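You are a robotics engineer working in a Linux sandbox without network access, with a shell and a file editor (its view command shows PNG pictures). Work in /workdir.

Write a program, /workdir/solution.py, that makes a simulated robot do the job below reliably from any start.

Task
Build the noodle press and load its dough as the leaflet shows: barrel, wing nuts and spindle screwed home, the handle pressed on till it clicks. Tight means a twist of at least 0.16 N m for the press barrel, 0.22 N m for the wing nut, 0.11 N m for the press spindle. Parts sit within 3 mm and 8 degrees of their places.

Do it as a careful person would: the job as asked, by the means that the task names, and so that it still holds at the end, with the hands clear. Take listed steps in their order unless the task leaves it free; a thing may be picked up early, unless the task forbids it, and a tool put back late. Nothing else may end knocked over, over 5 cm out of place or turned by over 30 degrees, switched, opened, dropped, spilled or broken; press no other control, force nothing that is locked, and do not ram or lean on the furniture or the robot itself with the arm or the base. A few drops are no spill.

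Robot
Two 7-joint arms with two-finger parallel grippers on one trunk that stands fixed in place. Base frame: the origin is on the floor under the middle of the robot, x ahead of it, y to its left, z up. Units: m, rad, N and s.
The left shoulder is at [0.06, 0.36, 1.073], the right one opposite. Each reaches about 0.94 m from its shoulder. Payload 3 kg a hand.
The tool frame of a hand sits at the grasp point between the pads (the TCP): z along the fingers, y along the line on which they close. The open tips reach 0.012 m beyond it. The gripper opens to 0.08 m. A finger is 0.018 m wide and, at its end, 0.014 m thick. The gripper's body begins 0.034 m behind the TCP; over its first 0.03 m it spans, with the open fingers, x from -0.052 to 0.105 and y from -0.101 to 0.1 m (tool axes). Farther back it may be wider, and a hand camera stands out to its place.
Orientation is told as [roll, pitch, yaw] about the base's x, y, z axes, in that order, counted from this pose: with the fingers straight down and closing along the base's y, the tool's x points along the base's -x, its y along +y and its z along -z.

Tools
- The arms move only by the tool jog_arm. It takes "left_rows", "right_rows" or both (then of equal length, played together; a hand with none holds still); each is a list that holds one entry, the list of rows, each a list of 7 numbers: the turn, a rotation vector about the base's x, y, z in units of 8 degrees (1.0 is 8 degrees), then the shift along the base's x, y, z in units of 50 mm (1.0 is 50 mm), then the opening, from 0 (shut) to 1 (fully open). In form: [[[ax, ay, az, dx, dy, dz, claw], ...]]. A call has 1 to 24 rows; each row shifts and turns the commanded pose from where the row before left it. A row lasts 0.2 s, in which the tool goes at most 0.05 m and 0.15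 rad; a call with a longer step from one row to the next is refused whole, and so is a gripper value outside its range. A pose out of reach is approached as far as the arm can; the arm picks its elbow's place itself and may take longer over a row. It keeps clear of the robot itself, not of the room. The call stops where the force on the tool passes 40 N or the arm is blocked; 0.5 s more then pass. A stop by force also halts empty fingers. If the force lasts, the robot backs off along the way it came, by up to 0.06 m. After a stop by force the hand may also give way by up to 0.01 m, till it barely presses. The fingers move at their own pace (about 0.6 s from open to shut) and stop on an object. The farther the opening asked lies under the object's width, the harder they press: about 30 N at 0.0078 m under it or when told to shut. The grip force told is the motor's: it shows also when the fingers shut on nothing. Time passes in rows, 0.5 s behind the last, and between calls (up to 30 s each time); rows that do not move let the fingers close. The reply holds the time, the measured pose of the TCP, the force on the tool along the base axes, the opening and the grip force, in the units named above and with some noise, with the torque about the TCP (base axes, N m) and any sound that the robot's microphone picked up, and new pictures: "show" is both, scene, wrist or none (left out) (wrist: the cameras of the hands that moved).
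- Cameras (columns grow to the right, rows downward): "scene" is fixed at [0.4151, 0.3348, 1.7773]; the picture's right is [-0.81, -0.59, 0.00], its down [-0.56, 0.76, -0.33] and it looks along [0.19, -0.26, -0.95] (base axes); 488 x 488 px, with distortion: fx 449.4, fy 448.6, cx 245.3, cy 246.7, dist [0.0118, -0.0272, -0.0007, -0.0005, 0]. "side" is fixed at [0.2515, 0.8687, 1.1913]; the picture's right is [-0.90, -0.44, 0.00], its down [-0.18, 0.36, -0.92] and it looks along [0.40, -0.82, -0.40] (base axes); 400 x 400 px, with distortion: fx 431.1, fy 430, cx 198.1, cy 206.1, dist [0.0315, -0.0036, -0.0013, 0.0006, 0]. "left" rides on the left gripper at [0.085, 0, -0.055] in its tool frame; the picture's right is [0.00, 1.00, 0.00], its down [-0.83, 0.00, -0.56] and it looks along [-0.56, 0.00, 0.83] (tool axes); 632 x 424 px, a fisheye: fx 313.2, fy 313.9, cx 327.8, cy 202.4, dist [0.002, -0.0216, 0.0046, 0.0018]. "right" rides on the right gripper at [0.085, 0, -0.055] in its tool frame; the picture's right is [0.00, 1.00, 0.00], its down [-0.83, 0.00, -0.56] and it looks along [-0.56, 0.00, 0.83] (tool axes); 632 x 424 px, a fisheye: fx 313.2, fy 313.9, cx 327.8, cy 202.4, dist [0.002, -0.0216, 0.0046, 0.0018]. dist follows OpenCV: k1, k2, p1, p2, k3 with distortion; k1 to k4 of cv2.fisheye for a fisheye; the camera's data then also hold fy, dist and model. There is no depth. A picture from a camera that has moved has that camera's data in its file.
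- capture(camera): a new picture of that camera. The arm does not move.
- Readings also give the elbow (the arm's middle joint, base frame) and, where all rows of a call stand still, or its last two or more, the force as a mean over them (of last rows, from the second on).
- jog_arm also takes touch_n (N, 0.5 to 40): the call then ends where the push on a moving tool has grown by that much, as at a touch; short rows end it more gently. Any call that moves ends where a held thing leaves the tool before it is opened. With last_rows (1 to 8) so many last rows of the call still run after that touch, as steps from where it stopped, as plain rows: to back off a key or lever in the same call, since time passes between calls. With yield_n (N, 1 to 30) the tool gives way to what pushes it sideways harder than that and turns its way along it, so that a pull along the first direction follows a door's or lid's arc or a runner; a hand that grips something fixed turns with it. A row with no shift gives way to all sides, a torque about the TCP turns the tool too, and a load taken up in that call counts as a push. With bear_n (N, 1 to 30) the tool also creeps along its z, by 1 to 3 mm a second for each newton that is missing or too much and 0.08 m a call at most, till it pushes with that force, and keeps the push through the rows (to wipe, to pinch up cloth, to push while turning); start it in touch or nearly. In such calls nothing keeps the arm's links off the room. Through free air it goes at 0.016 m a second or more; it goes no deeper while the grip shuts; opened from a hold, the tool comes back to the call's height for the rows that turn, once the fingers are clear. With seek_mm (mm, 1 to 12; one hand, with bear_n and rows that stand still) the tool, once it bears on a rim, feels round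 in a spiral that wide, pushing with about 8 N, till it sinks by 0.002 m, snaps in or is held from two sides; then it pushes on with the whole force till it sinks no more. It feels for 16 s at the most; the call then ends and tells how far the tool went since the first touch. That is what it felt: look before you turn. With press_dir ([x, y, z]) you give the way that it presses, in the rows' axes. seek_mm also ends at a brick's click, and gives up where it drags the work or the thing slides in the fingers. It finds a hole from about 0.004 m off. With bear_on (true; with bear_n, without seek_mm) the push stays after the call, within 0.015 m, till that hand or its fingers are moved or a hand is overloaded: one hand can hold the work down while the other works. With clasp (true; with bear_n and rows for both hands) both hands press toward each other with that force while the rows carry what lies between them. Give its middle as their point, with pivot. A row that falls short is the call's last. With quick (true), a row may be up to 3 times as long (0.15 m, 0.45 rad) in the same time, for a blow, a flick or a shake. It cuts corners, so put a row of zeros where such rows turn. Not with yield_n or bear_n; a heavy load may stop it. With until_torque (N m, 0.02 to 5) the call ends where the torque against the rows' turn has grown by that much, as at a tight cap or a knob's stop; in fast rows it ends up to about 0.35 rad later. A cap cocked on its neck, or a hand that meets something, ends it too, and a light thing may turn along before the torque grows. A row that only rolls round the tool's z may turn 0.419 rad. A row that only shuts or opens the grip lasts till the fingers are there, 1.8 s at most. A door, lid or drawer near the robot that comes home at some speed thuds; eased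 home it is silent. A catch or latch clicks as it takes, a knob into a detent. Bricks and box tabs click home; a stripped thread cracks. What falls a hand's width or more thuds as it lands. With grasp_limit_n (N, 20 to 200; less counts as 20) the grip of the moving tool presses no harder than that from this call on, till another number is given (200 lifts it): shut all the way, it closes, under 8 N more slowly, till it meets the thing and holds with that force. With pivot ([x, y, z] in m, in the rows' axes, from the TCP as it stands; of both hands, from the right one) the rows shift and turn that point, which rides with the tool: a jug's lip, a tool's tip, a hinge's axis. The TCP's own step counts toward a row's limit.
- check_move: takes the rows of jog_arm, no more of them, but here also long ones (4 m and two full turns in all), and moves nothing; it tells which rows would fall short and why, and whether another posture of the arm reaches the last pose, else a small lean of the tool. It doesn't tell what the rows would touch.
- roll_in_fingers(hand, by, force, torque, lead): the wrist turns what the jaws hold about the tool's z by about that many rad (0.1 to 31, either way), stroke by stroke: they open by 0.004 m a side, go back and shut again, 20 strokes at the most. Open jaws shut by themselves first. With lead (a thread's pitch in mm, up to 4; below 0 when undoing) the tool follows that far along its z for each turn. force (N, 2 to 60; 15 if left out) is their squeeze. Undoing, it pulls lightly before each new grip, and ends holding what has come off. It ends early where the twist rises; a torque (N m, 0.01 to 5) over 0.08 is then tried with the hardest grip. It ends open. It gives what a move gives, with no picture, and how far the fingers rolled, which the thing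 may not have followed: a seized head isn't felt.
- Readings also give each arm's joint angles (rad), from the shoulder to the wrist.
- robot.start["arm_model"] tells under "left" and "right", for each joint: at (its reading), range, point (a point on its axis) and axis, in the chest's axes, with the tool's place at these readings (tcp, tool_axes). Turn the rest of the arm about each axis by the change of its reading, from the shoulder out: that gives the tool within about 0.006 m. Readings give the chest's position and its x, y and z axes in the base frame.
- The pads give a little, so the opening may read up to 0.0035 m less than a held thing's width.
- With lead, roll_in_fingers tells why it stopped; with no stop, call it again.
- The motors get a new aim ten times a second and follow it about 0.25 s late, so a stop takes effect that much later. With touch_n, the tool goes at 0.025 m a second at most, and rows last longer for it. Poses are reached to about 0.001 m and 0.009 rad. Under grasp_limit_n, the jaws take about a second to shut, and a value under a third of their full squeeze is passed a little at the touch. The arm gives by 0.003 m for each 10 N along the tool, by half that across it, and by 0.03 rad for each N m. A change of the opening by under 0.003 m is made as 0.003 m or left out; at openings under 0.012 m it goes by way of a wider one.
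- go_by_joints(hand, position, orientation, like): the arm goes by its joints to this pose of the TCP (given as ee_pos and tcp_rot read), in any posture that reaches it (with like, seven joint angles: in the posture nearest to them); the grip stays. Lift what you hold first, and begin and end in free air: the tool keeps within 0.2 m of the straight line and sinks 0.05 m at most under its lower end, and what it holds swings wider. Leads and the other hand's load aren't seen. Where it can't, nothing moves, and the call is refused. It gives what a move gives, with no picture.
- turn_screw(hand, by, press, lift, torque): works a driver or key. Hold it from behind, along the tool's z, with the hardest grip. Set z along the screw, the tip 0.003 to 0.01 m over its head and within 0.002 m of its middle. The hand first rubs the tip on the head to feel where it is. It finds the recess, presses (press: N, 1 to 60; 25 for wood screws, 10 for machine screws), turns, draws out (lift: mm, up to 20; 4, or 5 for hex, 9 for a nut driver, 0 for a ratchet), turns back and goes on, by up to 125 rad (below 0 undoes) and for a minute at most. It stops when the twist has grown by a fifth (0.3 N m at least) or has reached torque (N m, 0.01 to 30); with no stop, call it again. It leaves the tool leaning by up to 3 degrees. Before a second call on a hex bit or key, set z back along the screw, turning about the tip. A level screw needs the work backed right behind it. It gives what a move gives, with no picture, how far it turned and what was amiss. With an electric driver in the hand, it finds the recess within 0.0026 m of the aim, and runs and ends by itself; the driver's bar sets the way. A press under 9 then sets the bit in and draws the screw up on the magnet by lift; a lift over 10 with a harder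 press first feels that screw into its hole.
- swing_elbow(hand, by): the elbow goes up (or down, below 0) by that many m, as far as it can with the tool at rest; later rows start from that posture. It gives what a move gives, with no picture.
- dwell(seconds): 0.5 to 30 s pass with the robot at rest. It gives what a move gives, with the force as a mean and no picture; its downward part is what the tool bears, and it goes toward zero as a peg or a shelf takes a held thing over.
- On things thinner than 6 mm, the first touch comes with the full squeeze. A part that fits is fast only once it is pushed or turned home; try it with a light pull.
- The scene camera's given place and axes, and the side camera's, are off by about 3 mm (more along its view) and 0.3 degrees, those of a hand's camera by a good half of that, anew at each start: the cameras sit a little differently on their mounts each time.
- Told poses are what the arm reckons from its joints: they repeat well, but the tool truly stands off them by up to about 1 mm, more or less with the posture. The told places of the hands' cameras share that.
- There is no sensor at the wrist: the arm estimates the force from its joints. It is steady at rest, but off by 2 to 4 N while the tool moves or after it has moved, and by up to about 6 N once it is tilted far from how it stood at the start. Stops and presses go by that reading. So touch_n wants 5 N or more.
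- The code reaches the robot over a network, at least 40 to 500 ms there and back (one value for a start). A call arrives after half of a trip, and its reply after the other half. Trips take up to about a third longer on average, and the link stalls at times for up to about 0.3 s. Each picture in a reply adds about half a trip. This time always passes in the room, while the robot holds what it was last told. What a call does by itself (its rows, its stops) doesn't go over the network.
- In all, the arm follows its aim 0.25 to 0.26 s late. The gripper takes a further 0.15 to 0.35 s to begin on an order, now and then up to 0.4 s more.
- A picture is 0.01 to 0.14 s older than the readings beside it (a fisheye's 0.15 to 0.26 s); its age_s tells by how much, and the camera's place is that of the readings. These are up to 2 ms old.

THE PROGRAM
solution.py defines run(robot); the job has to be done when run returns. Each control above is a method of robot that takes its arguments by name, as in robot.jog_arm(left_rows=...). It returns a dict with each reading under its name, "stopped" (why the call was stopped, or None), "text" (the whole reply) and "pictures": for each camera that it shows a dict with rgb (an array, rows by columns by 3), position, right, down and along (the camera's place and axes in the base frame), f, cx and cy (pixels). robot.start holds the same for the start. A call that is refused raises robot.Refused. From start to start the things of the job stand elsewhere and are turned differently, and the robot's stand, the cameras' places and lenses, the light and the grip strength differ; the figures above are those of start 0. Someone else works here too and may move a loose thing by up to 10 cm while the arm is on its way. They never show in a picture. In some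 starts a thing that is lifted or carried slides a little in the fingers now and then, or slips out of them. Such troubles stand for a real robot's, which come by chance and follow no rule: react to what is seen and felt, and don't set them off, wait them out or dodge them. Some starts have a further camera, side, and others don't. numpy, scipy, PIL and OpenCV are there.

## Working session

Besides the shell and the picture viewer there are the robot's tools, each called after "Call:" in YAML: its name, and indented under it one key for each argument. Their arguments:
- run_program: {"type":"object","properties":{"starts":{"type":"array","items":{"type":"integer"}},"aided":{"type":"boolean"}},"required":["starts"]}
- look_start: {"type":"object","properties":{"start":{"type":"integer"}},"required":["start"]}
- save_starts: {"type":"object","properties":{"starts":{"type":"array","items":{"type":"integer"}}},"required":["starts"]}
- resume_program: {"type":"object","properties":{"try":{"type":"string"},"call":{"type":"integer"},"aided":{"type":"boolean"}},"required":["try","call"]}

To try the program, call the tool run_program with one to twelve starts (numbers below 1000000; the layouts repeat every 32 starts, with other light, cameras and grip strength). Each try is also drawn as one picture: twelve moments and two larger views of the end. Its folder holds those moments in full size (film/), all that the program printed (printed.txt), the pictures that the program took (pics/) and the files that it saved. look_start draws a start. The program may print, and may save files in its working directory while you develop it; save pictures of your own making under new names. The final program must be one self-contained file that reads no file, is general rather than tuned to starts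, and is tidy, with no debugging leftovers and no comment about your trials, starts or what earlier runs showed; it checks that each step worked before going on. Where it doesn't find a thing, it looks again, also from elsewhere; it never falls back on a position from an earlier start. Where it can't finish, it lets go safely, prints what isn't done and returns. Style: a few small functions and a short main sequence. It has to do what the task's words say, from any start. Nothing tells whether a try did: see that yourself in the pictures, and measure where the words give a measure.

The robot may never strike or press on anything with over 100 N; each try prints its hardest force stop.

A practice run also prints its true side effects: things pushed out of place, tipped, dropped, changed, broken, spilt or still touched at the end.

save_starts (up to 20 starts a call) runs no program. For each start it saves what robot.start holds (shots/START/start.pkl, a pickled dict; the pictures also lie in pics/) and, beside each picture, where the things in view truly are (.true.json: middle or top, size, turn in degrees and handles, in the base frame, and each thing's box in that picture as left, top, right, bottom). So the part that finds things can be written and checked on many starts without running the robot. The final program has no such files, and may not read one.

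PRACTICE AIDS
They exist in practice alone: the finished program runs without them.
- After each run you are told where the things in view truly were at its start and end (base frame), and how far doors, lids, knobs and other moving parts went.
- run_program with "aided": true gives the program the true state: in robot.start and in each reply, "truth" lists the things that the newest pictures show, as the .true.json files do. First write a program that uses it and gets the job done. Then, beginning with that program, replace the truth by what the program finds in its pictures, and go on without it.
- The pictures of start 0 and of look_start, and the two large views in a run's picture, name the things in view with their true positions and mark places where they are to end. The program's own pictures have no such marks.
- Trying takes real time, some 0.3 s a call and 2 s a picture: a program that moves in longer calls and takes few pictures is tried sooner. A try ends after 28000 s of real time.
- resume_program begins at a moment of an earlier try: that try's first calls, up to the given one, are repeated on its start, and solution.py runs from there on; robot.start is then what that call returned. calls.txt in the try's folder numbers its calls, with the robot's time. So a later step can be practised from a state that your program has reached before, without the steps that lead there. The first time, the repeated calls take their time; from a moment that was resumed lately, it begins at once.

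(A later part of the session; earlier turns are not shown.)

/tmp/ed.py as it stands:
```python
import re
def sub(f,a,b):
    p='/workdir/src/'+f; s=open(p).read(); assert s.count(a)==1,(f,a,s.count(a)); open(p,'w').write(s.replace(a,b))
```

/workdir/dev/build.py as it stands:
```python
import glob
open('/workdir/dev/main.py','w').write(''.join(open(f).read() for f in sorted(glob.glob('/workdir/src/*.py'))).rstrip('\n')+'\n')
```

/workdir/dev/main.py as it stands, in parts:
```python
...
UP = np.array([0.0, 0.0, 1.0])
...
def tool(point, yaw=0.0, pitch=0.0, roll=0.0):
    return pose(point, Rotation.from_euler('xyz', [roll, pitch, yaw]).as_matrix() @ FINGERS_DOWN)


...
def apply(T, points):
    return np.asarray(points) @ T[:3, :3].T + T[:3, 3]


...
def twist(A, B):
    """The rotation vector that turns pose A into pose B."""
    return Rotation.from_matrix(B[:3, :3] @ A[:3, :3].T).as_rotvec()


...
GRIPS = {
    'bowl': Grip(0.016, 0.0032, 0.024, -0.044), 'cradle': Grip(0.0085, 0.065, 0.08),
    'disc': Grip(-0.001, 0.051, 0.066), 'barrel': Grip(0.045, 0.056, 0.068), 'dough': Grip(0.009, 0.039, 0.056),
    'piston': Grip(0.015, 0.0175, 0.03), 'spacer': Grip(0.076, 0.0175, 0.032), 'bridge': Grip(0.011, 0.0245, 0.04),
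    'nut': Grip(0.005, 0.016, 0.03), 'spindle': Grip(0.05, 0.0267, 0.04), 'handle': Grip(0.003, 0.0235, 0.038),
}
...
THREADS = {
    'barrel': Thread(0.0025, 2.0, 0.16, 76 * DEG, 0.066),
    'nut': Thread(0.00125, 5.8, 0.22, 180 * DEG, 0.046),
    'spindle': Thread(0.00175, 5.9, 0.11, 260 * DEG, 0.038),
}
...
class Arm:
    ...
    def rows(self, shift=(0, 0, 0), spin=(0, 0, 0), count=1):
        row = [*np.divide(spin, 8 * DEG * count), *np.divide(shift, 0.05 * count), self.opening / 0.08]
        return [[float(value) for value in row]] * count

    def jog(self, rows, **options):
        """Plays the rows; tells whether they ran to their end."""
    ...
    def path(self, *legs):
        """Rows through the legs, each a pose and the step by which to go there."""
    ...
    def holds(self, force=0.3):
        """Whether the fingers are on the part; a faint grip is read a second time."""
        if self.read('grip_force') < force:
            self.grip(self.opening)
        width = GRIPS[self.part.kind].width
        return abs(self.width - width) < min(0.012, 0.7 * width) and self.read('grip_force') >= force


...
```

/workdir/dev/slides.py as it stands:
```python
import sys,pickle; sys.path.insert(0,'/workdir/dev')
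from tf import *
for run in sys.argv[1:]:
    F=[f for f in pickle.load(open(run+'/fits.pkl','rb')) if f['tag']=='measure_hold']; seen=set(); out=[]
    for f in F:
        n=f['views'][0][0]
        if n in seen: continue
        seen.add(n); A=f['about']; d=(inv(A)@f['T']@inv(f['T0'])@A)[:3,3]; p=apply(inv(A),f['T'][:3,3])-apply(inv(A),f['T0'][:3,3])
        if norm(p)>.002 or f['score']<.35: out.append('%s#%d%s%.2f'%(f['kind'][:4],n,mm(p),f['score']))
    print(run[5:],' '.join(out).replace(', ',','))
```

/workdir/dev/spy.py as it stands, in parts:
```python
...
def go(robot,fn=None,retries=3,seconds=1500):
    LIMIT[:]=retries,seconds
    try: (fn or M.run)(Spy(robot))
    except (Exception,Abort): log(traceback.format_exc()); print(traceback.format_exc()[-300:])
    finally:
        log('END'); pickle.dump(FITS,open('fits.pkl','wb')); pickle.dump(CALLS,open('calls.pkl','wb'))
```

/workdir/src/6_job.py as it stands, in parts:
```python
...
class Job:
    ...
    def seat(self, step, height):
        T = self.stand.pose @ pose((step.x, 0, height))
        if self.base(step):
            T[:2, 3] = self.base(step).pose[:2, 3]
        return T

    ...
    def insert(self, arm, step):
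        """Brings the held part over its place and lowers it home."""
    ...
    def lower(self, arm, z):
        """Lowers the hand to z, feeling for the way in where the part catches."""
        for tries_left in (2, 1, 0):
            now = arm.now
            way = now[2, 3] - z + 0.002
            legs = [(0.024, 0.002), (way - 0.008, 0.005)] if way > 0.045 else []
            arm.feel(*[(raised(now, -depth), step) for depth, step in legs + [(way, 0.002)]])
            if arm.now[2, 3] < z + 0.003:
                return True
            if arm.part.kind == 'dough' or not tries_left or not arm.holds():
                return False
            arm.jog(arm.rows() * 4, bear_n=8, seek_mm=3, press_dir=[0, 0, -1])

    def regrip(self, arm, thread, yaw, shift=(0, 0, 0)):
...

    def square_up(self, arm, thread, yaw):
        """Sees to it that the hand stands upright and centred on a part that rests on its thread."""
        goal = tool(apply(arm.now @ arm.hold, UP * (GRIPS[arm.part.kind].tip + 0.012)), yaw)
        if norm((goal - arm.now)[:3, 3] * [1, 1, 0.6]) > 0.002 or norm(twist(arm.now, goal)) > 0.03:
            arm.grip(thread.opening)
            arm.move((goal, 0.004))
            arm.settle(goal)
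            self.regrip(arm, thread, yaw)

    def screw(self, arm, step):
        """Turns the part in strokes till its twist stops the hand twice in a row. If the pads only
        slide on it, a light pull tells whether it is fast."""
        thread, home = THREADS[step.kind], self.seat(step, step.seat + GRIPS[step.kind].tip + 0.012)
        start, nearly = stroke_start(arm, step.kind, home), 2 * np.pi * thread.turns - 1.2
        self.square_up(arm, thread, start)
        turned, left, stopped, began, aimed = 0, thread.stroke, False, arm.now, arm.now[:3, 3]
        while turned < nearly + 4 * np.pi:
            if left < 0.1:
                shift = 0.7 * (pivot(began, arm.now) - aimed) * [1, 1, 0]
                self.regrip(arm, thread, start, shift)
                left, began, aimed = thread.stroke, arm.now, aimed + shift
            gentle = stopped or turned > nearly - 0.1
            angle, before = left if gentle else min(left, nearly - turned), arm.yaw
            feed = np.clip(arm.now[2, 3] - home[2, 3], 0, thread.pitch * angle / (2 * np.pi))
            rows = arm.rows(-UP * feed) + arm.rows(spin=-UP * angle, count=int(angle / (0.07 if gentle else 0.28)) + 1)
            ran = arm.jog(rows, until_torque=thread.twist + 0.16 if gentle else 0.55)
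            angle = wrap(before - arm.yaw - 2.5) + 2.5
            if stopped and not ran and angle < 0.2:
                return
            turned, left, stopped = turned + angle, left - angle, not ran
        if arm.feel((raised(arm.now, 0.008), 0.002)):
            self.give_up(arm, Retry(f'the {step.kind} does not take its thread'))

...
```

```bash
cd /workdir; python3 - <<'E'
import sys; sys.path.insert(0,'/tmp')
from ed import sub
J='6_job.py'
sub(J,'''        for tries_left in (2, 1, 0):
            now = arm.now
            way = now[2, 3] - z + 0.002
''','''        seeks_left = 2
        for _ in range(8):
            now = arm.now
            way = now[2, 3] - z + 0.002
''')
sub(J,'''            if arm.part.kind == 'dough' or not tries_left or not arm.holds():
                return False
            arm.jog(arm.rows() * 4, bear_n=8, seek_mm=3, press_dir=[0, 0, -1])
''','''            if arm.now[2, 3] > now[2, 3] - 0.0015:
                if arm.part.kind == 'dough' or not seeks_left or not arm.holds():
                    break
                arm.jog(arm.rows() * 4, bear_n=8, seek_mm=3, press_dir=[0, 0, -1])
                seeks_left -= 1
        return False
''')
sub(J,'''    def square_up(self, arm, thread, yaw):
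        """Sees to it that the hand stands upright and centred on a part that rests on its thread."""
        goal = tool(apply(arm.now @ arm.hold, UP * (GRIPS[arm.part.kind].tip + 0.012)), yaw)
        if norm((goal - arm.now)[:3, 3] * [1, 1, 0.6]) > 0.002 or norm(twist(arm.now, goal)) > 0.03:
''','''    def square_up(self, arm, step, yaw):
        """Sees to it that the hand stands upright and centred on a part that rests on its thread."""
        thread, height = THREADS[step.kind], GRIPS[step.kind].tip + 0.012
        goal = tool((*apply(arm.now @ arm.hold, UP * height)[:2], self.seat(step, step.stop + height)[2, 3]), yaw)
        if norm((goal - arm.now)[:3, 3]) > 0.0022 or norm(twist(arm.now, goal)) > 0.03:
''')
sub(J,"self.square_up(arm, thread, start)","self.square_up(arm, step, start)")
E
python3 dev/build.py; python3 dev/mock.py 4
cat > solution.py <<'E'
import sys; sys.path.insert(0,'/workdir/dev')
import spy
def run(robot): spy.go(robot,retries=4,seconds=1400)
E
```

```text
The press is built and loaded.
4 371 calls 836 s [-0.12 -0.07]
```

Call:
run_program:
  starts: [147,157,119,120]

```text
start 147: the program ran to its end; ended at 961 s after 398 calls; force stops 0; side effects: none; picture: runs/034_start147/film.png
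truly, at the start (base frame, m): press stand middle [0.684, 0.06, 0.832], turned -97.0 degrees; noodle bowl middle [0.608, 0.412, 0.762], turned -87.0 degrees; barrel cradle middle [0.532, 0.078, 0.749], turned 96.0 degrees; noodle disc middle [0.515, 0.243, 0.755], turned -87.0 degrees; press piston middle [0.5, -0.285, 0.758], turned -90.0 degrees; press bridge middle [0.752, 0.272, 0.76], turned 80.0 degrees; dough lump middle [0.5, -0.117, 0.756], turned -90.0 degrees; spacer tube middle [0.695, -0.11, 0.789], turned -90.0 degrees; dough lump middle [0.5, -0.192, 0.756], turned -90.0 degrees; spacer tube middle [0.695, -0.165, 0.789], turned -90.0 degrees; press barrel middle [0.61, 0.277, 0.774], turned -87.0 degrees; wing nut middle [0.59, -0.115, 0.754], turned -90.0 degrees; wing nut middle [0.59, -0.28, 0.754], turned -90.0 degrees; press spindle middle [0.615, -0.205, 0.782], turned -90.0 degrees; press handle middle [0.695, -0.255, 0.753], turned -90.0 degrees; blue tray middle [0.594, 0.336, 0.746], turned -87.0 degrees
truly, at the end (base frame, m): press stand middle [0.662, 0.055, 0.832], turned -97.0 degrees; noodle bowl middle [0.661, 0.054, 0.77], turned -148.0 degrees; barrel cradle middle [0.661, 0.054, 0.809], turned 83.0 degrees; noodle disc middle [0.662, 0.054, 0.81], turned -129.0 degrees; press piston middle [0.661, 0.053, 0.874], turned -62.0 degrees; press bridge middle [0.662, 0.055, 0.907], turned 82.0 degrees; dough lump middle [0.664, 0.054, 0.848], turned -83.0 degrees; spacer tube middle [0.654, -0.004, 0.853], turned -99.0 degrees; dough lump middle [0.662, 0.054, 0.824], turned -77.0 degrees; spacer tube middle [0.669, 0.114, 0.853], turned -65.0 degrees; press barrel middle [0.661, 0.054, 0.842], turned -164.0 degrees; wing nut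 middle [0.654, -0.005, 0.918], turned -38.0 degrees; wing nut middle [0.669, 0.114, 0.918], turned -88.0 degrees; press spindle middle [0.662, 0.055, 0.928], turned 81.0 degrees; press handle middle [0.662, 0.055, 0.961], turned -97.0 degrees; blue tray middle [0.594, 0.336, 0.746], turned -87.0 degrees
The press is built and loaded.

start 157: the program ran to its end; ended at 980 s after 410 calls; force stops 1, the hardest at 40 N; side effects: none; picture: runs/034_start157/film.png
truly, at the start (base frame, m): press stand middle [0.633, 0.069, 0.832], turned -70.0 degrees; noodle bowl middle [0.597, 0.419, 0.762], turned -81.0 degrees; barrel cradle middle [0.501, 0.369, 0.762], turned -81.0 degrees; noodle disc middle [0.52, 0.243, 0.755], turned -81.0 degrees; press piston middle [0.5, -0.285, 0.758], turned -90.0 degrees; press bridge middle [0.734, 0.435, 0.758], turned 93.0 degrees; dough lump middle [0.5, -0.117, 0.756], turned -90.0 degrees; spacer tube middle [0.695, -0.11, 0.789], turned -90.0 degrees; dough lump middle [0.5, -0.192, 0.756], turned -90.0 degrees; spacer tube middle [0.695, -0.165, 0.789], turned -90.0 degrees; press barrel middle [0.611, 0.285, 0.774], turned -81.0 degrees; wing nut middle [0.59, -0.115, 0.754], turned -90.0 degrees; wing nut middle [0.59, -0.28, 0.754], turned -90.0 degrees; press spindle middle [0.615, -0.205, 0.782], turned -90.0 degrees; press handle middle [0.695, -0.255, 0.753], turned -90.0 degrees; blue tray middle [0.591, 0.342, 0.746], turned -81.0 degrees
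truly, at the end (base frame, m): press stand middle [0.633, 0.071, 0.832], turned -70.0 degrees; noodle bowl middle [0.633, 0.072, 0.77], turned -126.0 degrees; barrel cradle middle [0.633, 0.072, 0.809], turned -69.0 degrees; noodle disc middle [0.634, 0.072, 0.81], turned -101.0 degrees; press piston middle [0.633, 0.073, 0.874], turned -34.0 degrees; press bridge middle [0.633, 0.072, 0.907], turned 110.0 degrees; dough lump middle [0.635, 0.072, 0.848], turned -54.0 degrees; spacer tube middle [0.654, 0.015, 0.853], turned -83.0 degrees; dough lump middle [0.634, 0.073, 0.824], turned -50.0 degrees; spacer tube middle [0.612, 0.128, 0.853], turned -60.0 degrees; press barrel middle [0.633, 0.072, 0.842], turned -127.0 degrees; wing nut middle [0.612, 0.128, 0.918], turned -20.0 degrees; wing nut middle [0.654, 0.015, 0.918], turned 117.0 degrees; press spindle middle [0.633, 0.072, 0.928], turned 80.0 degrees; press handle middle [0.633, 0.072, 0.961], turned -70.0 degrees; red tray middle [0.595, -0.2, 0.755], turned -90.0 degrees
Looking again: the spindle slipped.
The press is built and loaded.

start 119: the program ran to its end; ended at 1055 s after 474 calls; force stops 0; side effects: none; picture: runs/034_start119/film.png
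truly, at the start (base frame, m): press stand middle [0.58, 0.08, 0.832], turned -106.0 degrees; noodle bowl middle [0.535, 0.432, 0.762], turned -85.0 degrees; barrel cradle middle [0.393, 0.054, 0.749], turned 50.0 degrees; noodle disc middle [0.447, 0.261, 0.755], turned -85.0 degrees; press piston middle [0.4, -0.285, 0.758], turned -90.0 degrees; press bridge middle [0.626, 0.375, 0.762], turned 96.0 degrees; dough lump middle [0.4, -0.117, 0.756], turned -90.0 degrees; spacer tube middle [0.595, -0.11, 0.789], turned -90.0 degrees; dough lump middle [0.4, -0.192, 0.756], turned -90.0 degrees; spacer tube middle [0.595, -0.165, 0.789], turned -90.0 degrees; press barrel middle [0.541, 0.297, 0.774], turned -85.0 degrees; wing nut middle [0.49, -0.115, 0.754], turned -90.0 degrees; wing nut middle [0.49, -0.28, 0.754], turned -90.0 degrees; press spindle middle [0.515, -0.205, 0.782], turned -90.0 degrees; press handle middle [0.595, -0.255, 0.753], turned -90.0 degrees; blue tray middle [0.524, 0.356, 0.746], turned -85.0 degrees
truly, at the end (base frame, m): press stand middle [0.577, 0.081, 0.832], turned -106.0 degrees; noodle bowl middle [0.577, 0.082, 0.77], turned -151.0 degrees; barrel cradle middle [0.577, 0.081, 0.809], turned 74.0 degrees; noodle disc middle [0.578, 0.081, 0.81], turned -135.0 degrees; press piston middle [0.576, 0.081, 0.874], turned -76.0 degrees; press bridge middle [0.577, 0.081, 0.907], turned 74.0 degrees; dough lump middle [0.577, 0.082, 0.824], turned -97.0 degrees; spacer tube middle [0.561, 0.023, 0.853], turned -76.0 degrees; dough lump middle [0.576, 0.081, 0.848], turned -92.0 degrees; spacer tube middle [0.594, 0.14, 0.853], turned -65.0 degrees; press barrel middle [0.577, 0.081, 0.842], turned -174.0 degrees; wing nut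 middle [0.561, 0.024, 0.918], turned -23.0 degrees; wing nut middle [0.594, 0.139, 0.918], turned 127.0 degrees; press spindle middle [0.577, 0.081, 0.928], turned 81.0 degrees; press handle middle [0.551, -0.212, 0.753], turned -90.0 degrees; red tray middle [0.495, -0.2, 0.755], turned -90.0 degrees
Looking again: the handle is not where it was seen.
Looking again: the handle was missed.
Looking again: the handle was missed.
Looking again: the handle was missed.
persist(job.do, step)
    ~~~~~~~~~~~^^^^^^^^^^^^^^
  File "/workdir/dev/main.py", line 1282, in persist
    return action(*arguments)
  File "/workdir/dev/spy.py", line 53, in w
    if RETRIES[0]>LIMIT[0]: raise Abort('retries')
                            ^^^^^^^^^^^^^^^^^^^^^^
spy.Abort: retries

start 120: the program ran to its end; ended at 957 s after 399 calls; force stops 0; side effects: none; picture: runs/034_start120/film.png
truly, at the start (base frame, m): press stand middle [0.768, 0.073, 0.832], turned -99.0 degrees; noodle bowl middle [0.716, 0.416, 0.762], turned -91.0 degrees; barrel cradle middle [0.561, 0.385, 0.762], turned 72.0 degrees; noodle disc middle [0.611, 0.254, 0.755], turned -91.0 degrees; press piston middle [0.6, -0.285, 0.758], turned -90.0 degrees; press bridge middle [0.862, 0.444, 0.759], turned -39.0 degrees; dough lump middle [0.6, -0.117, 0.756], turned -90.0 degrees; spacer tube middle [0.795, -0.11, 0.789], turned -90.0 degrees; dough lump middle [0.6, -0.192, 0.756], turned -90.0 degrees; spacer tube middle [0.795, -0.165, 0.789], turned -90.0 degrees; press barrel middle [0.708, 0.281, 0.774], turned -91.0 degrees; wing nut middle [0.69, -0.115, 0.754], turned -90.0 degrees; wing nut middle [0.69, -0.28, 0.754], turned -90.0 degrees; press spindle middle [0.715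, -0.205, 0.782], turned -90.0 degrees; press handle middle [0.795, -0.255, 0.753], turned -90.0 degrees; blue tray middle [0.697, 0.341, 0.746], turned -91.0 degrees
truly, at the end (base frame, m): press stand middle [0.65, 0.061, 0.832], turned -100.0 degrees; noodle bowl middle [0.65, 0.062, 0.77], turned -150.0 degrees; barrel cradle middle [0.65, 0.06, 0.809], turned 81.0 degrees; noodle disc middle [0.649, 0.059, 0.81], turned -131.0 degrees; press piston middle [0.649, 0.06, 0.874], turned -65.0 degrees; press bridge middle [0.65, 0.061, 0.907], turned -99.0 degrees; dough lump middle [0.648, 0.061, 0.848], turned -80.0 degrees; spacer tube middle [0.64, 0.002, 0.853], turned -66.0 degrees; dough lump middle [0.649, 0.061, 0.824], turned -75.0 degrees; spacer tube middle [0.66, 0.119, 0.853], turned -64.0 degrees; press barrel middle [0.65, 0.06, 0.842], turned -170.0 degrees; wing nut middle [0.64, 0.002, 0.918], turned -39.0 degrees; wing nut middle [0.66, 0.12, 0.918], turned -55.0 degrees; press spindle middle [0.65, 0.061, 0.928], turned 81.0 degrees; press handle middle [0.65, 0.061, 0.961], turned -100.0 degrees; blue tray middle [0.697, 0.341, 0.746], turned -91.0 degrees
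The press is built and loaded.
```

```bash
cd /workdir; ls runs | tail -20; cat solution.py
```

```text
032_start103
032_start105
032_start119
032_start122
032_start130
032_start147
032_start149
032_start157
032_start18
032_start22
032_start34
032_start4
033_start105
033_start126
033_start149
033_start34
034_start119
034_start120
034_start147
034_start157
import sys; sys.path.insert(0,'/workdir/dev')
import spy
def run(robot): spy.go(robot,retries=4,seconds=1400)
```

```bash
cd /workdir; cat src/1_geometry.py src/2_parts.py
```

```text
"""Builds the noodle press and loads its dough, guided by the two hand cameras.

Each part is modelled as a few simple solids. Their outlines are matched to the pictures to find
the parts and to measure how they sit in the fingers; the solids also serve to choose free grips.
Poses are 4 x 4 matrices in the base frame, and a part's origin is the middle of its underside.
"""
from collections import namedtuple
from functools import lru_cache
from itertools import product

import cv2
import numpy as np
from numpy.linalg import inv, norm
from scipy.spatial.transform import Rotation

DEG = np.pi / 180
TABLE = 0.74
UP = np.array([0.0, 0.0, 1.0])
FINGERS_DOWN = np.diag([-1.0, 1.0, -1.0])


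class Trouble(Exception):
    """The job cannot go on."""


class Retry(Exception):
    """The step at hand has to be begun again."""


class StandMoved(Retry):
    """The stand has to be found again first."""


# ---------------------------------------------------------------- poses

def turn(vector):
    return Rotation.from_rotvec(vector).as_matrix()


def pose(point=(0, 0, 0), axes=np.eye(3)):
    T = np.eye(4)
    T[:3, :3], T[:3, 3] = axes, point
    return T


def nudge(six):
    return pose(six[:3], turn(six[3:]))


def upright(point, yaw=0.0):
    return pose(point, turn(UP * yaw))


def tool(point, yaw=0.0, pitch=0.0, roll=0.0):
    return pose(point, Rotation.from_euler('xyz', [roll, pitch, yaw]).as_matrix() @ FINGERS_DOWN)


def tool_angles(T):
    """Roll, pitch and yaw as the robot counts them."""
    return Rotation.from_matrix(T[:3, :3] @ FINGERS_DOWN).as_euler('xyz')


def raised(T, height):
    return pose(UP * height) @ T


def no_lower(T, z):
    return raised(T, max(0, z - T[2, 3]))


def apply(T, points):
    return np.asarray(points) @ T[:3, :3].T + T[:3, 3]


def unit(v):
    return v / np.maximum(norm(v, axis=-1, keepdims=True), 1e-12)


def wrap(angle):
    return (angle + np.pi) % (2 * np.pi) - np.pi


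def heading(T):
    return np.arctan2(T[1, 0], T[0, 0])


def tilt(T):
    return np.arccos(np.clip(T[2, 2], -1, 1))


def apart(A, B):
    """Level distance between two poses."""
    return norm((A - B)[:2, 3])


def twist(A, B):
    """The rotation vector that turns pose A into pose B."""
    return Rotation.from_matrix(B[:3, :3] @ A[:3, :3].T).as_rotvec()


def pivot(A, B):
    """A point on the upright axis about which pose A turns into pose B."""
    way = (B - A)[:3, 3] * [1, 1, 0]
    return A[:3, 3] + way / 2 + np.cross(UP, way) / (2 * np.tan(twist(A, B)[2] / 2))


def cheapest(options, extra):
    """Of (cost, choice) pairs, the one whose cost and extra(choice) together are least."""
    best = np.inf, None
    for cost, choice in sorted(options, key=lambda option: option[0]):
        if cost >= best[0]:
            break
        cost += extra(choice)
        if cost < best[0]:
            best = cost, choice
    return best


# ---------------------------------------------------------------- solids

def line(a, b, step):
    """Rows of point and direction along a straight edge."""
    a, b = np.array(a, float), np.array(b, float)
    n = max(1, int(norm(b - a) / step))
    return np.c_[a + (b - a) * (np.arange(n)[:, None] + 0.5) / n, np.tile(unit(b - a), (n, 1))]


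def slab(start, way, low, high):
    """Where rays enter and leave the space between two bounds."""
    way = np.where(abs(way) < 1e-9, 1e-9, way)
    a, b = (low - start) / way, (high - start) / way
    return np.minimum(a, b), np.maximum(a, b)


def chord(start, way, radius):
    """Where rays enter and leave a circle; in reverse order if they miss it."""
    length = np.maximum((way * way).sum(1), 1e-12)
    middle = -(start * way).sum(1) / length
    half = middle ** 2 - ((start * start).sum(1) - radius ** 2) / length
    half = np.sign(half) * np.sqrt(abs(half))
    return middle - half, middle + half


class Round(namedtuple('Round', 'r z0 z1 bore x edges', defaults=(0, 0, 'tisb'))):
    """An upright cylinder or tube. The edges that show: top, inner, sides, bottom."""

    def hides(self, start, way, margin):
        flat = start[:, :2] - [self.x, 0]
        a, b = chord(flat, way[:, :2], self.r + margin)
        c, d = slab(start[:, 2], way[:, 2], self.z0 - margin, self.z1 + margin)
        enter, leave = np.maximum(a, c).clip(0), np.minimum(b, d).clip(None, 1)
        hit = (enter < leave) & (self.z1 > self.z0)
        if self.bore:
            a, b = chord(flat, way[:, :2], self.bore - margin)
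            hit &= (enter < a) | (leave > b)
        return hit

    def distance(self, points):
        r, z = np.hypot(points[:, 0] - self.x, points[:, 1]), points[:, 2]
        return np.hypot(r - r.clip(self.bore, self.r), z - z.clip(self.z0, self.z1))

    def outline(self, eye, step):
        edges = []
        for key, r, z in (('t', self.r, self.z1), ('i', self.bore, self.z1), ('b', self.r, self.z0)):
            if key in self.edges and r:
                a = np.linspace(0, 2 * np.pi, max(24, int(2 * np.pi * r / step)), endpoint=False)
                cos, sin = np.cos(a), np.sin(a)
                edges.append(np.c_[self.x + r * cos, r * sin, z + 0 * a, -sin, cos, 0 * a])
        away = np.hypot(eye[0] - self.x, eye[1])
        if 's' in self.edges and away > 1.2 * self.r:
            for side in (-1, 1):
                a = np.arctan2(eye[1], eye[0] - self.x) + side * np.arccos(self.r / away)
                foot = [self.x + self.r * np.cos(a), self.r * np.sin(a)]
                edges.append(line([*foot, self.z0], [*foot, self.z1], step))
        return edges


class Block(namedtuple('Block', 'half_x half_y z0 z1 x y edges', defaults=(0, 0, 'tsb'))):
    """A box. The edges that show: top, sides, bottom."""

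    def bounds(self):
        return np.array([[self.x - self.half_x, self.y - self.half_y, self.z0],
                         [self.x + self.half_x, self.y + self.half_y, self.z1]])

    def hides(self, start, way, margin):
        low, high = self.bounds()
        a, b = slab(start, way, low - margin, high + margin)
        return a.max(1).clip(0) < b.min(1).clip(None, 1)

    def distance(self, points):
        return norm(points - points.clip(*self.bounds()), axis=1)

    def outline(self, eye, step):
        corners = [(self.x + i * self.half_x, self.y + j * self.half_y)
                   for i, j in ((1, 1), (-1, 1), (-1, -1), (1, -1))]
        return [line(p, q, step) for a, b in zip(corners, corners[1:] + corners[:1])
                for key, p, q in (('t', (*a, self.z1), (*b, self.z1)), ('b', (*a, self.z0), (*b, self.z0)),
                                  ('s', (*a, self.z0), (*a, self.z1))) if key in self.edges]


class Rod(namedtuple('Rod', 'r x0 x1 z')):
    """A cylinder that lies along x."""
    SWAP = np.array([[0, 0, -1.0], [0, 1, 0], [1, 0, 0]])

    def stood(self):
        return Round(self.r, self.x0, self.x1, 0, -self.z, 's')

    def hides(self, start, way, margin):
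        return self.stood().hides(start @ self.SWAP.T, way @ self.SWAP.T, margin)

    def distance(self, points):
        return self.stood().distance(points @ self.SWAP.T)

    def outline(self, eye, step):
        return [np.c_[edge[:, :3] @ self.SWAP, edge[:, 3:] @ self.SWAP]
                for edge in self.stood().outline(self.SWAP @ eye, step)]


def outline(shape, eye, step):
    return np.vstack([edge for solid in shape for edge in solid.outline(eye, step)])


@lru_cache(maxsize=None)
def skeleton(shape):
    """Points along the edges of a shape."""
    return outline(shape, np.ones(3), 0.004)[:, :3]


def distance(shape, T, points):
    local = apply(inv(T), points)
    return np.min([solid.distance(local) for solid in shape], axis=0)


def gap(shape, T, things):
    """The least room between a shape and any of the things, each a shape with its pose."""
    points = apply(T, skeleton(shape))
    return min([1.0] + [min(distance(other, at, points).min(), distance(shape, T, apply(at, skeleton(other))).min())
                        for other, at in things if apart(at, T) < 0.25])


def pair(make, offset):
    return [make(-offset), make(offset)]


# ---------------------------------------------------------------- the parts and the hand

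POST = 0.06
POST_TOP = 0.1837

# The first solid of each shape has the top face by which the part is recognised.
SHAPES = {
    'stand': (Block(0.0845, 0.0545, 0, 0.0098, edges='tb'), Round(0.0393, 0.0108, 0.0108, edges='t'),
              *pair(lambda x: Round(0.0079, 0.01, 0.0586, x=x), POST),
              *pair(lambda x: Round(0.0038, 0.0586, POST_TOP, x=x, edges='ts'), POST)),
    'cradle': (Block(0.075, 0.034, 0, 0.007), Round(0.0329, 0.007, 0.0186, 0.0295),
               Round(0.019, 0.007, 0.007, edges='t'),
               *pair(lambda x: Round(0.0046, 0.007, 0.007, x=x, edges='t'), POST)),
    'bridge': (Block(0.075, 0.015, 0, 0.0096), Round(0.0127, 0.0096, 0.0177, 0.0078),
               *pair(lambda x: Round(0.0046, 0.0096, 0.0096, x=x, edges='t'), POST)),
    'bowl': (Round(0.0446, 0.004, 0.036, 0.0435, edges='tsb'),),
    'barrel': (Round(0.027, 0.057, 0.0595, 0.0248, edges='ti'), Round(0.028, 0.043, 0.057, 0.0245, edges='s'),
               Round(0.0272, 0, 0.043, 0.0245, edges='sb')),
    'disc': (Round(0.0261, 0.001, 0.003, edges='t'),),
    'piston': (Round(0.0229, 0, 0.0106), Round(0.008, 0.0106, 0.029)),
    'dough': (Round(0.021, 0.0044, 0.0197),),
    'spindle': (Round(0.0136, 0.048, 0.0613), Round(0.0054, 0, 0.048, edges='sb'),
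                Round(0.0038, 0.0613, 0.0758, edges='ts')),
    'handle': (Round(0.0118, 0, 0.0177, 0.0055), Rod(0.0078, 0.0245, 0.056, 0.009),
               Rod(0.0078, -0.056, -0.0245, 0.009)),
    'spacer': (Round(0.0089, 0, 0.09, 0.006),),
    'nut': (Round(0.0081, 0, 0.0108, 0.0041),
            *pair(lambda x: Block(0.0032, 0.0016, 0.008, 0.0196, x, edges='t'), 0.0142)),
}
PLATES = ('cradle', 'bridge')
WINGED = ('nut', 'handle')
LOOSE_FITS = ('bowl', 'disc', 'dough', 'piston', 'spacer')

# Colours as log(red / green) and log(blue / green), and how far they may stray.
TEAL, BRASS, PALE, STEEL = (-0.22, -0.16, 0.13), (0.3, -0.85, 0.3), (0.03, -0.08, 0.12), (0.08, -0.12, 0.2)

# How a part looks: its colour, the score of a good match, and the heights over the table at which to seek it.
Look = namedtuple('Look', 'colour good rests', defaults=((0.004,),))
LOOKS = {
    'stand': Look(TEAL, 1.5, (0,)), 'cradle': Look(TEAL, 1.55, (0.002, 0.012)),
    'bridge': Look(TEAL, 1.47, (0.002, 0.012)), 'bowl': Look(STEEL, 1.8), 'barrel': Look((0.15, -0.5, 0.35), 1.85),
    'disc': Look(BRASS, 2.15, (0.013, 0.003)), 'piston': Look(BRASS, 1.7), 'dough': Look(PALE, 1.95),
    'spindle': Look(STEEL, 1.75), 'handle': Look(STEEL, 1.85), 'spacer': Look(STEEL, 1.65), 'nut': Look(BRASS, 1.65),
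}

# How a part is gripped: the fingertips' height over its underside, its width there, the opening for
# coming and going, and how far beside its middle.
Grip = namedtuple('Grip', 'tip width opening aside', defaults=(0,))
GRIPS = {
    'bowl': Grip(0.016, 0.0032, 0.024, -0.044), 'cradle': Grip(0.0085, 0.065, 0.08),
    'disc': Grip(-0.001, 0.051, 0.066), 'barrel': Grip(0.045, 0.056, 0.068), 'dough': Grip(0.009, 0.039, 0.056),
    'piston': Grip(0.015, 0.0175, 0.03), 'spacer': Grip(0.076, 0.0175, 0.032), 'bridge': Grip(0.011, 0.0245, 0.04),
    'nut': Grip(0.005, 0.016, 0.03), 'spindle': Grip(0.05, 0.0267, 0.04), 'handle': Grip(0.003, 0.0235, 0.038),
}

# A thread: its pitch, the turns till it is home, the twist asked for, a stroke and the opening between strokes.
Thread = namedtuple('Thread', 'pitch turns twist stroke opening')
THREADS = {
    'barrel': Thread(0.0025, 2.0, 0.16, 76 * DEG, 0.066),
    'nut': Thread(0.00125, 5.8, 0.22, 180 * DEG, 0.046),
    'spindle': Thread(0.00175, 5.9, 0.11, 260 * DEG, 0.038),
}

# The leaflet's steps: the part, its place along the stand, the heights of its underside where it meets
# the press, where the hand has brought it home and where it ends, and the part that it is centred on.
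Step = namedtuple('Step', 'name kind x entry stop seat on', defaults=(None,))
STEPS = (
    Step('bowl on its ring', 'bowl', 0, 0.02, 0.012, 0.012),
    Step('cradle over the posts', 'cradle', 0, POST_TOP, 0.06, 0.06),
    Step('disc in the cradle', 'disc', 0, 0.085, 0.084, 0.068, 'cradle'),
    Step('barrel screwed in', 'barrel', 0, 0.08, 0.077, 0.072, 'cradle'),
    Step('first lump of dough', 'dough', 0, 0.132, 0.125, 0.072, 'barrel'),
    Step('second lump of dough', 'dough', 0, 0.132, 0.125, 0.096, 'barrel'),
    Step('piston on the dough', 'piston', 0, 0.132, 0.121, 0.12, 'barrel'),
    Step('first spacer', 'spacer', -POST, POST_TOP, 0.068, 0.068),
    Step('second spacer', 'spacer', POST, POST_TOP, 0.068, 0.068),
    Step('bridge over the posts', 'bridge', 0, POST_TOP, 0.158, 0.158),
    Step('first wing nut screwed on', 'nut', -POST, POST_TOP, 0.175, 0.168),
    Step('second wing nut screwed on', 'nut', POST, POST_TOP, 0.175, 0.168),
    Step('spindle screwed in', 'spindle', 0, 0.176, 0.16, 0.15, 'bridge'),
    Step('handle pressed on', 'handle', 0, 0.226, 0.213, 0.212, 'spindle'),
)

# The hand in the tool frame: body, side box, camera with its stalk, and wrist.
PALM = (Block(0.022, 0.102, -0.105, -0.034),)
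BODY = (Block(0.027, 0.102, -0.105, -0.034), Block(0.012, 0.016, -0.078, -0.04, -0.04),
        Block(0.019, 0.013, -0.08, -0.045, 0.091), Block(0.025, 0.006, -0.11, -0.068, 0.05), Round(0.046, -0.2, -0.105))


def fingers(opening):
    return (*pair(lambda y: Block(0.0095, 0.0075, -0.012, 0.012, 0, y), opening / 2 + 0.007),
            *pair(lambda y: Block(0.0105, 0.013, -0.034, -0.008, 0, y), opening / 2 + 0.013))


class Part:
    def __init__(self, kind, T):
        self.kind, self.shape, self.pose = kind, SHAPES[kind], T
        self.mounted = kind == 'stand'
```

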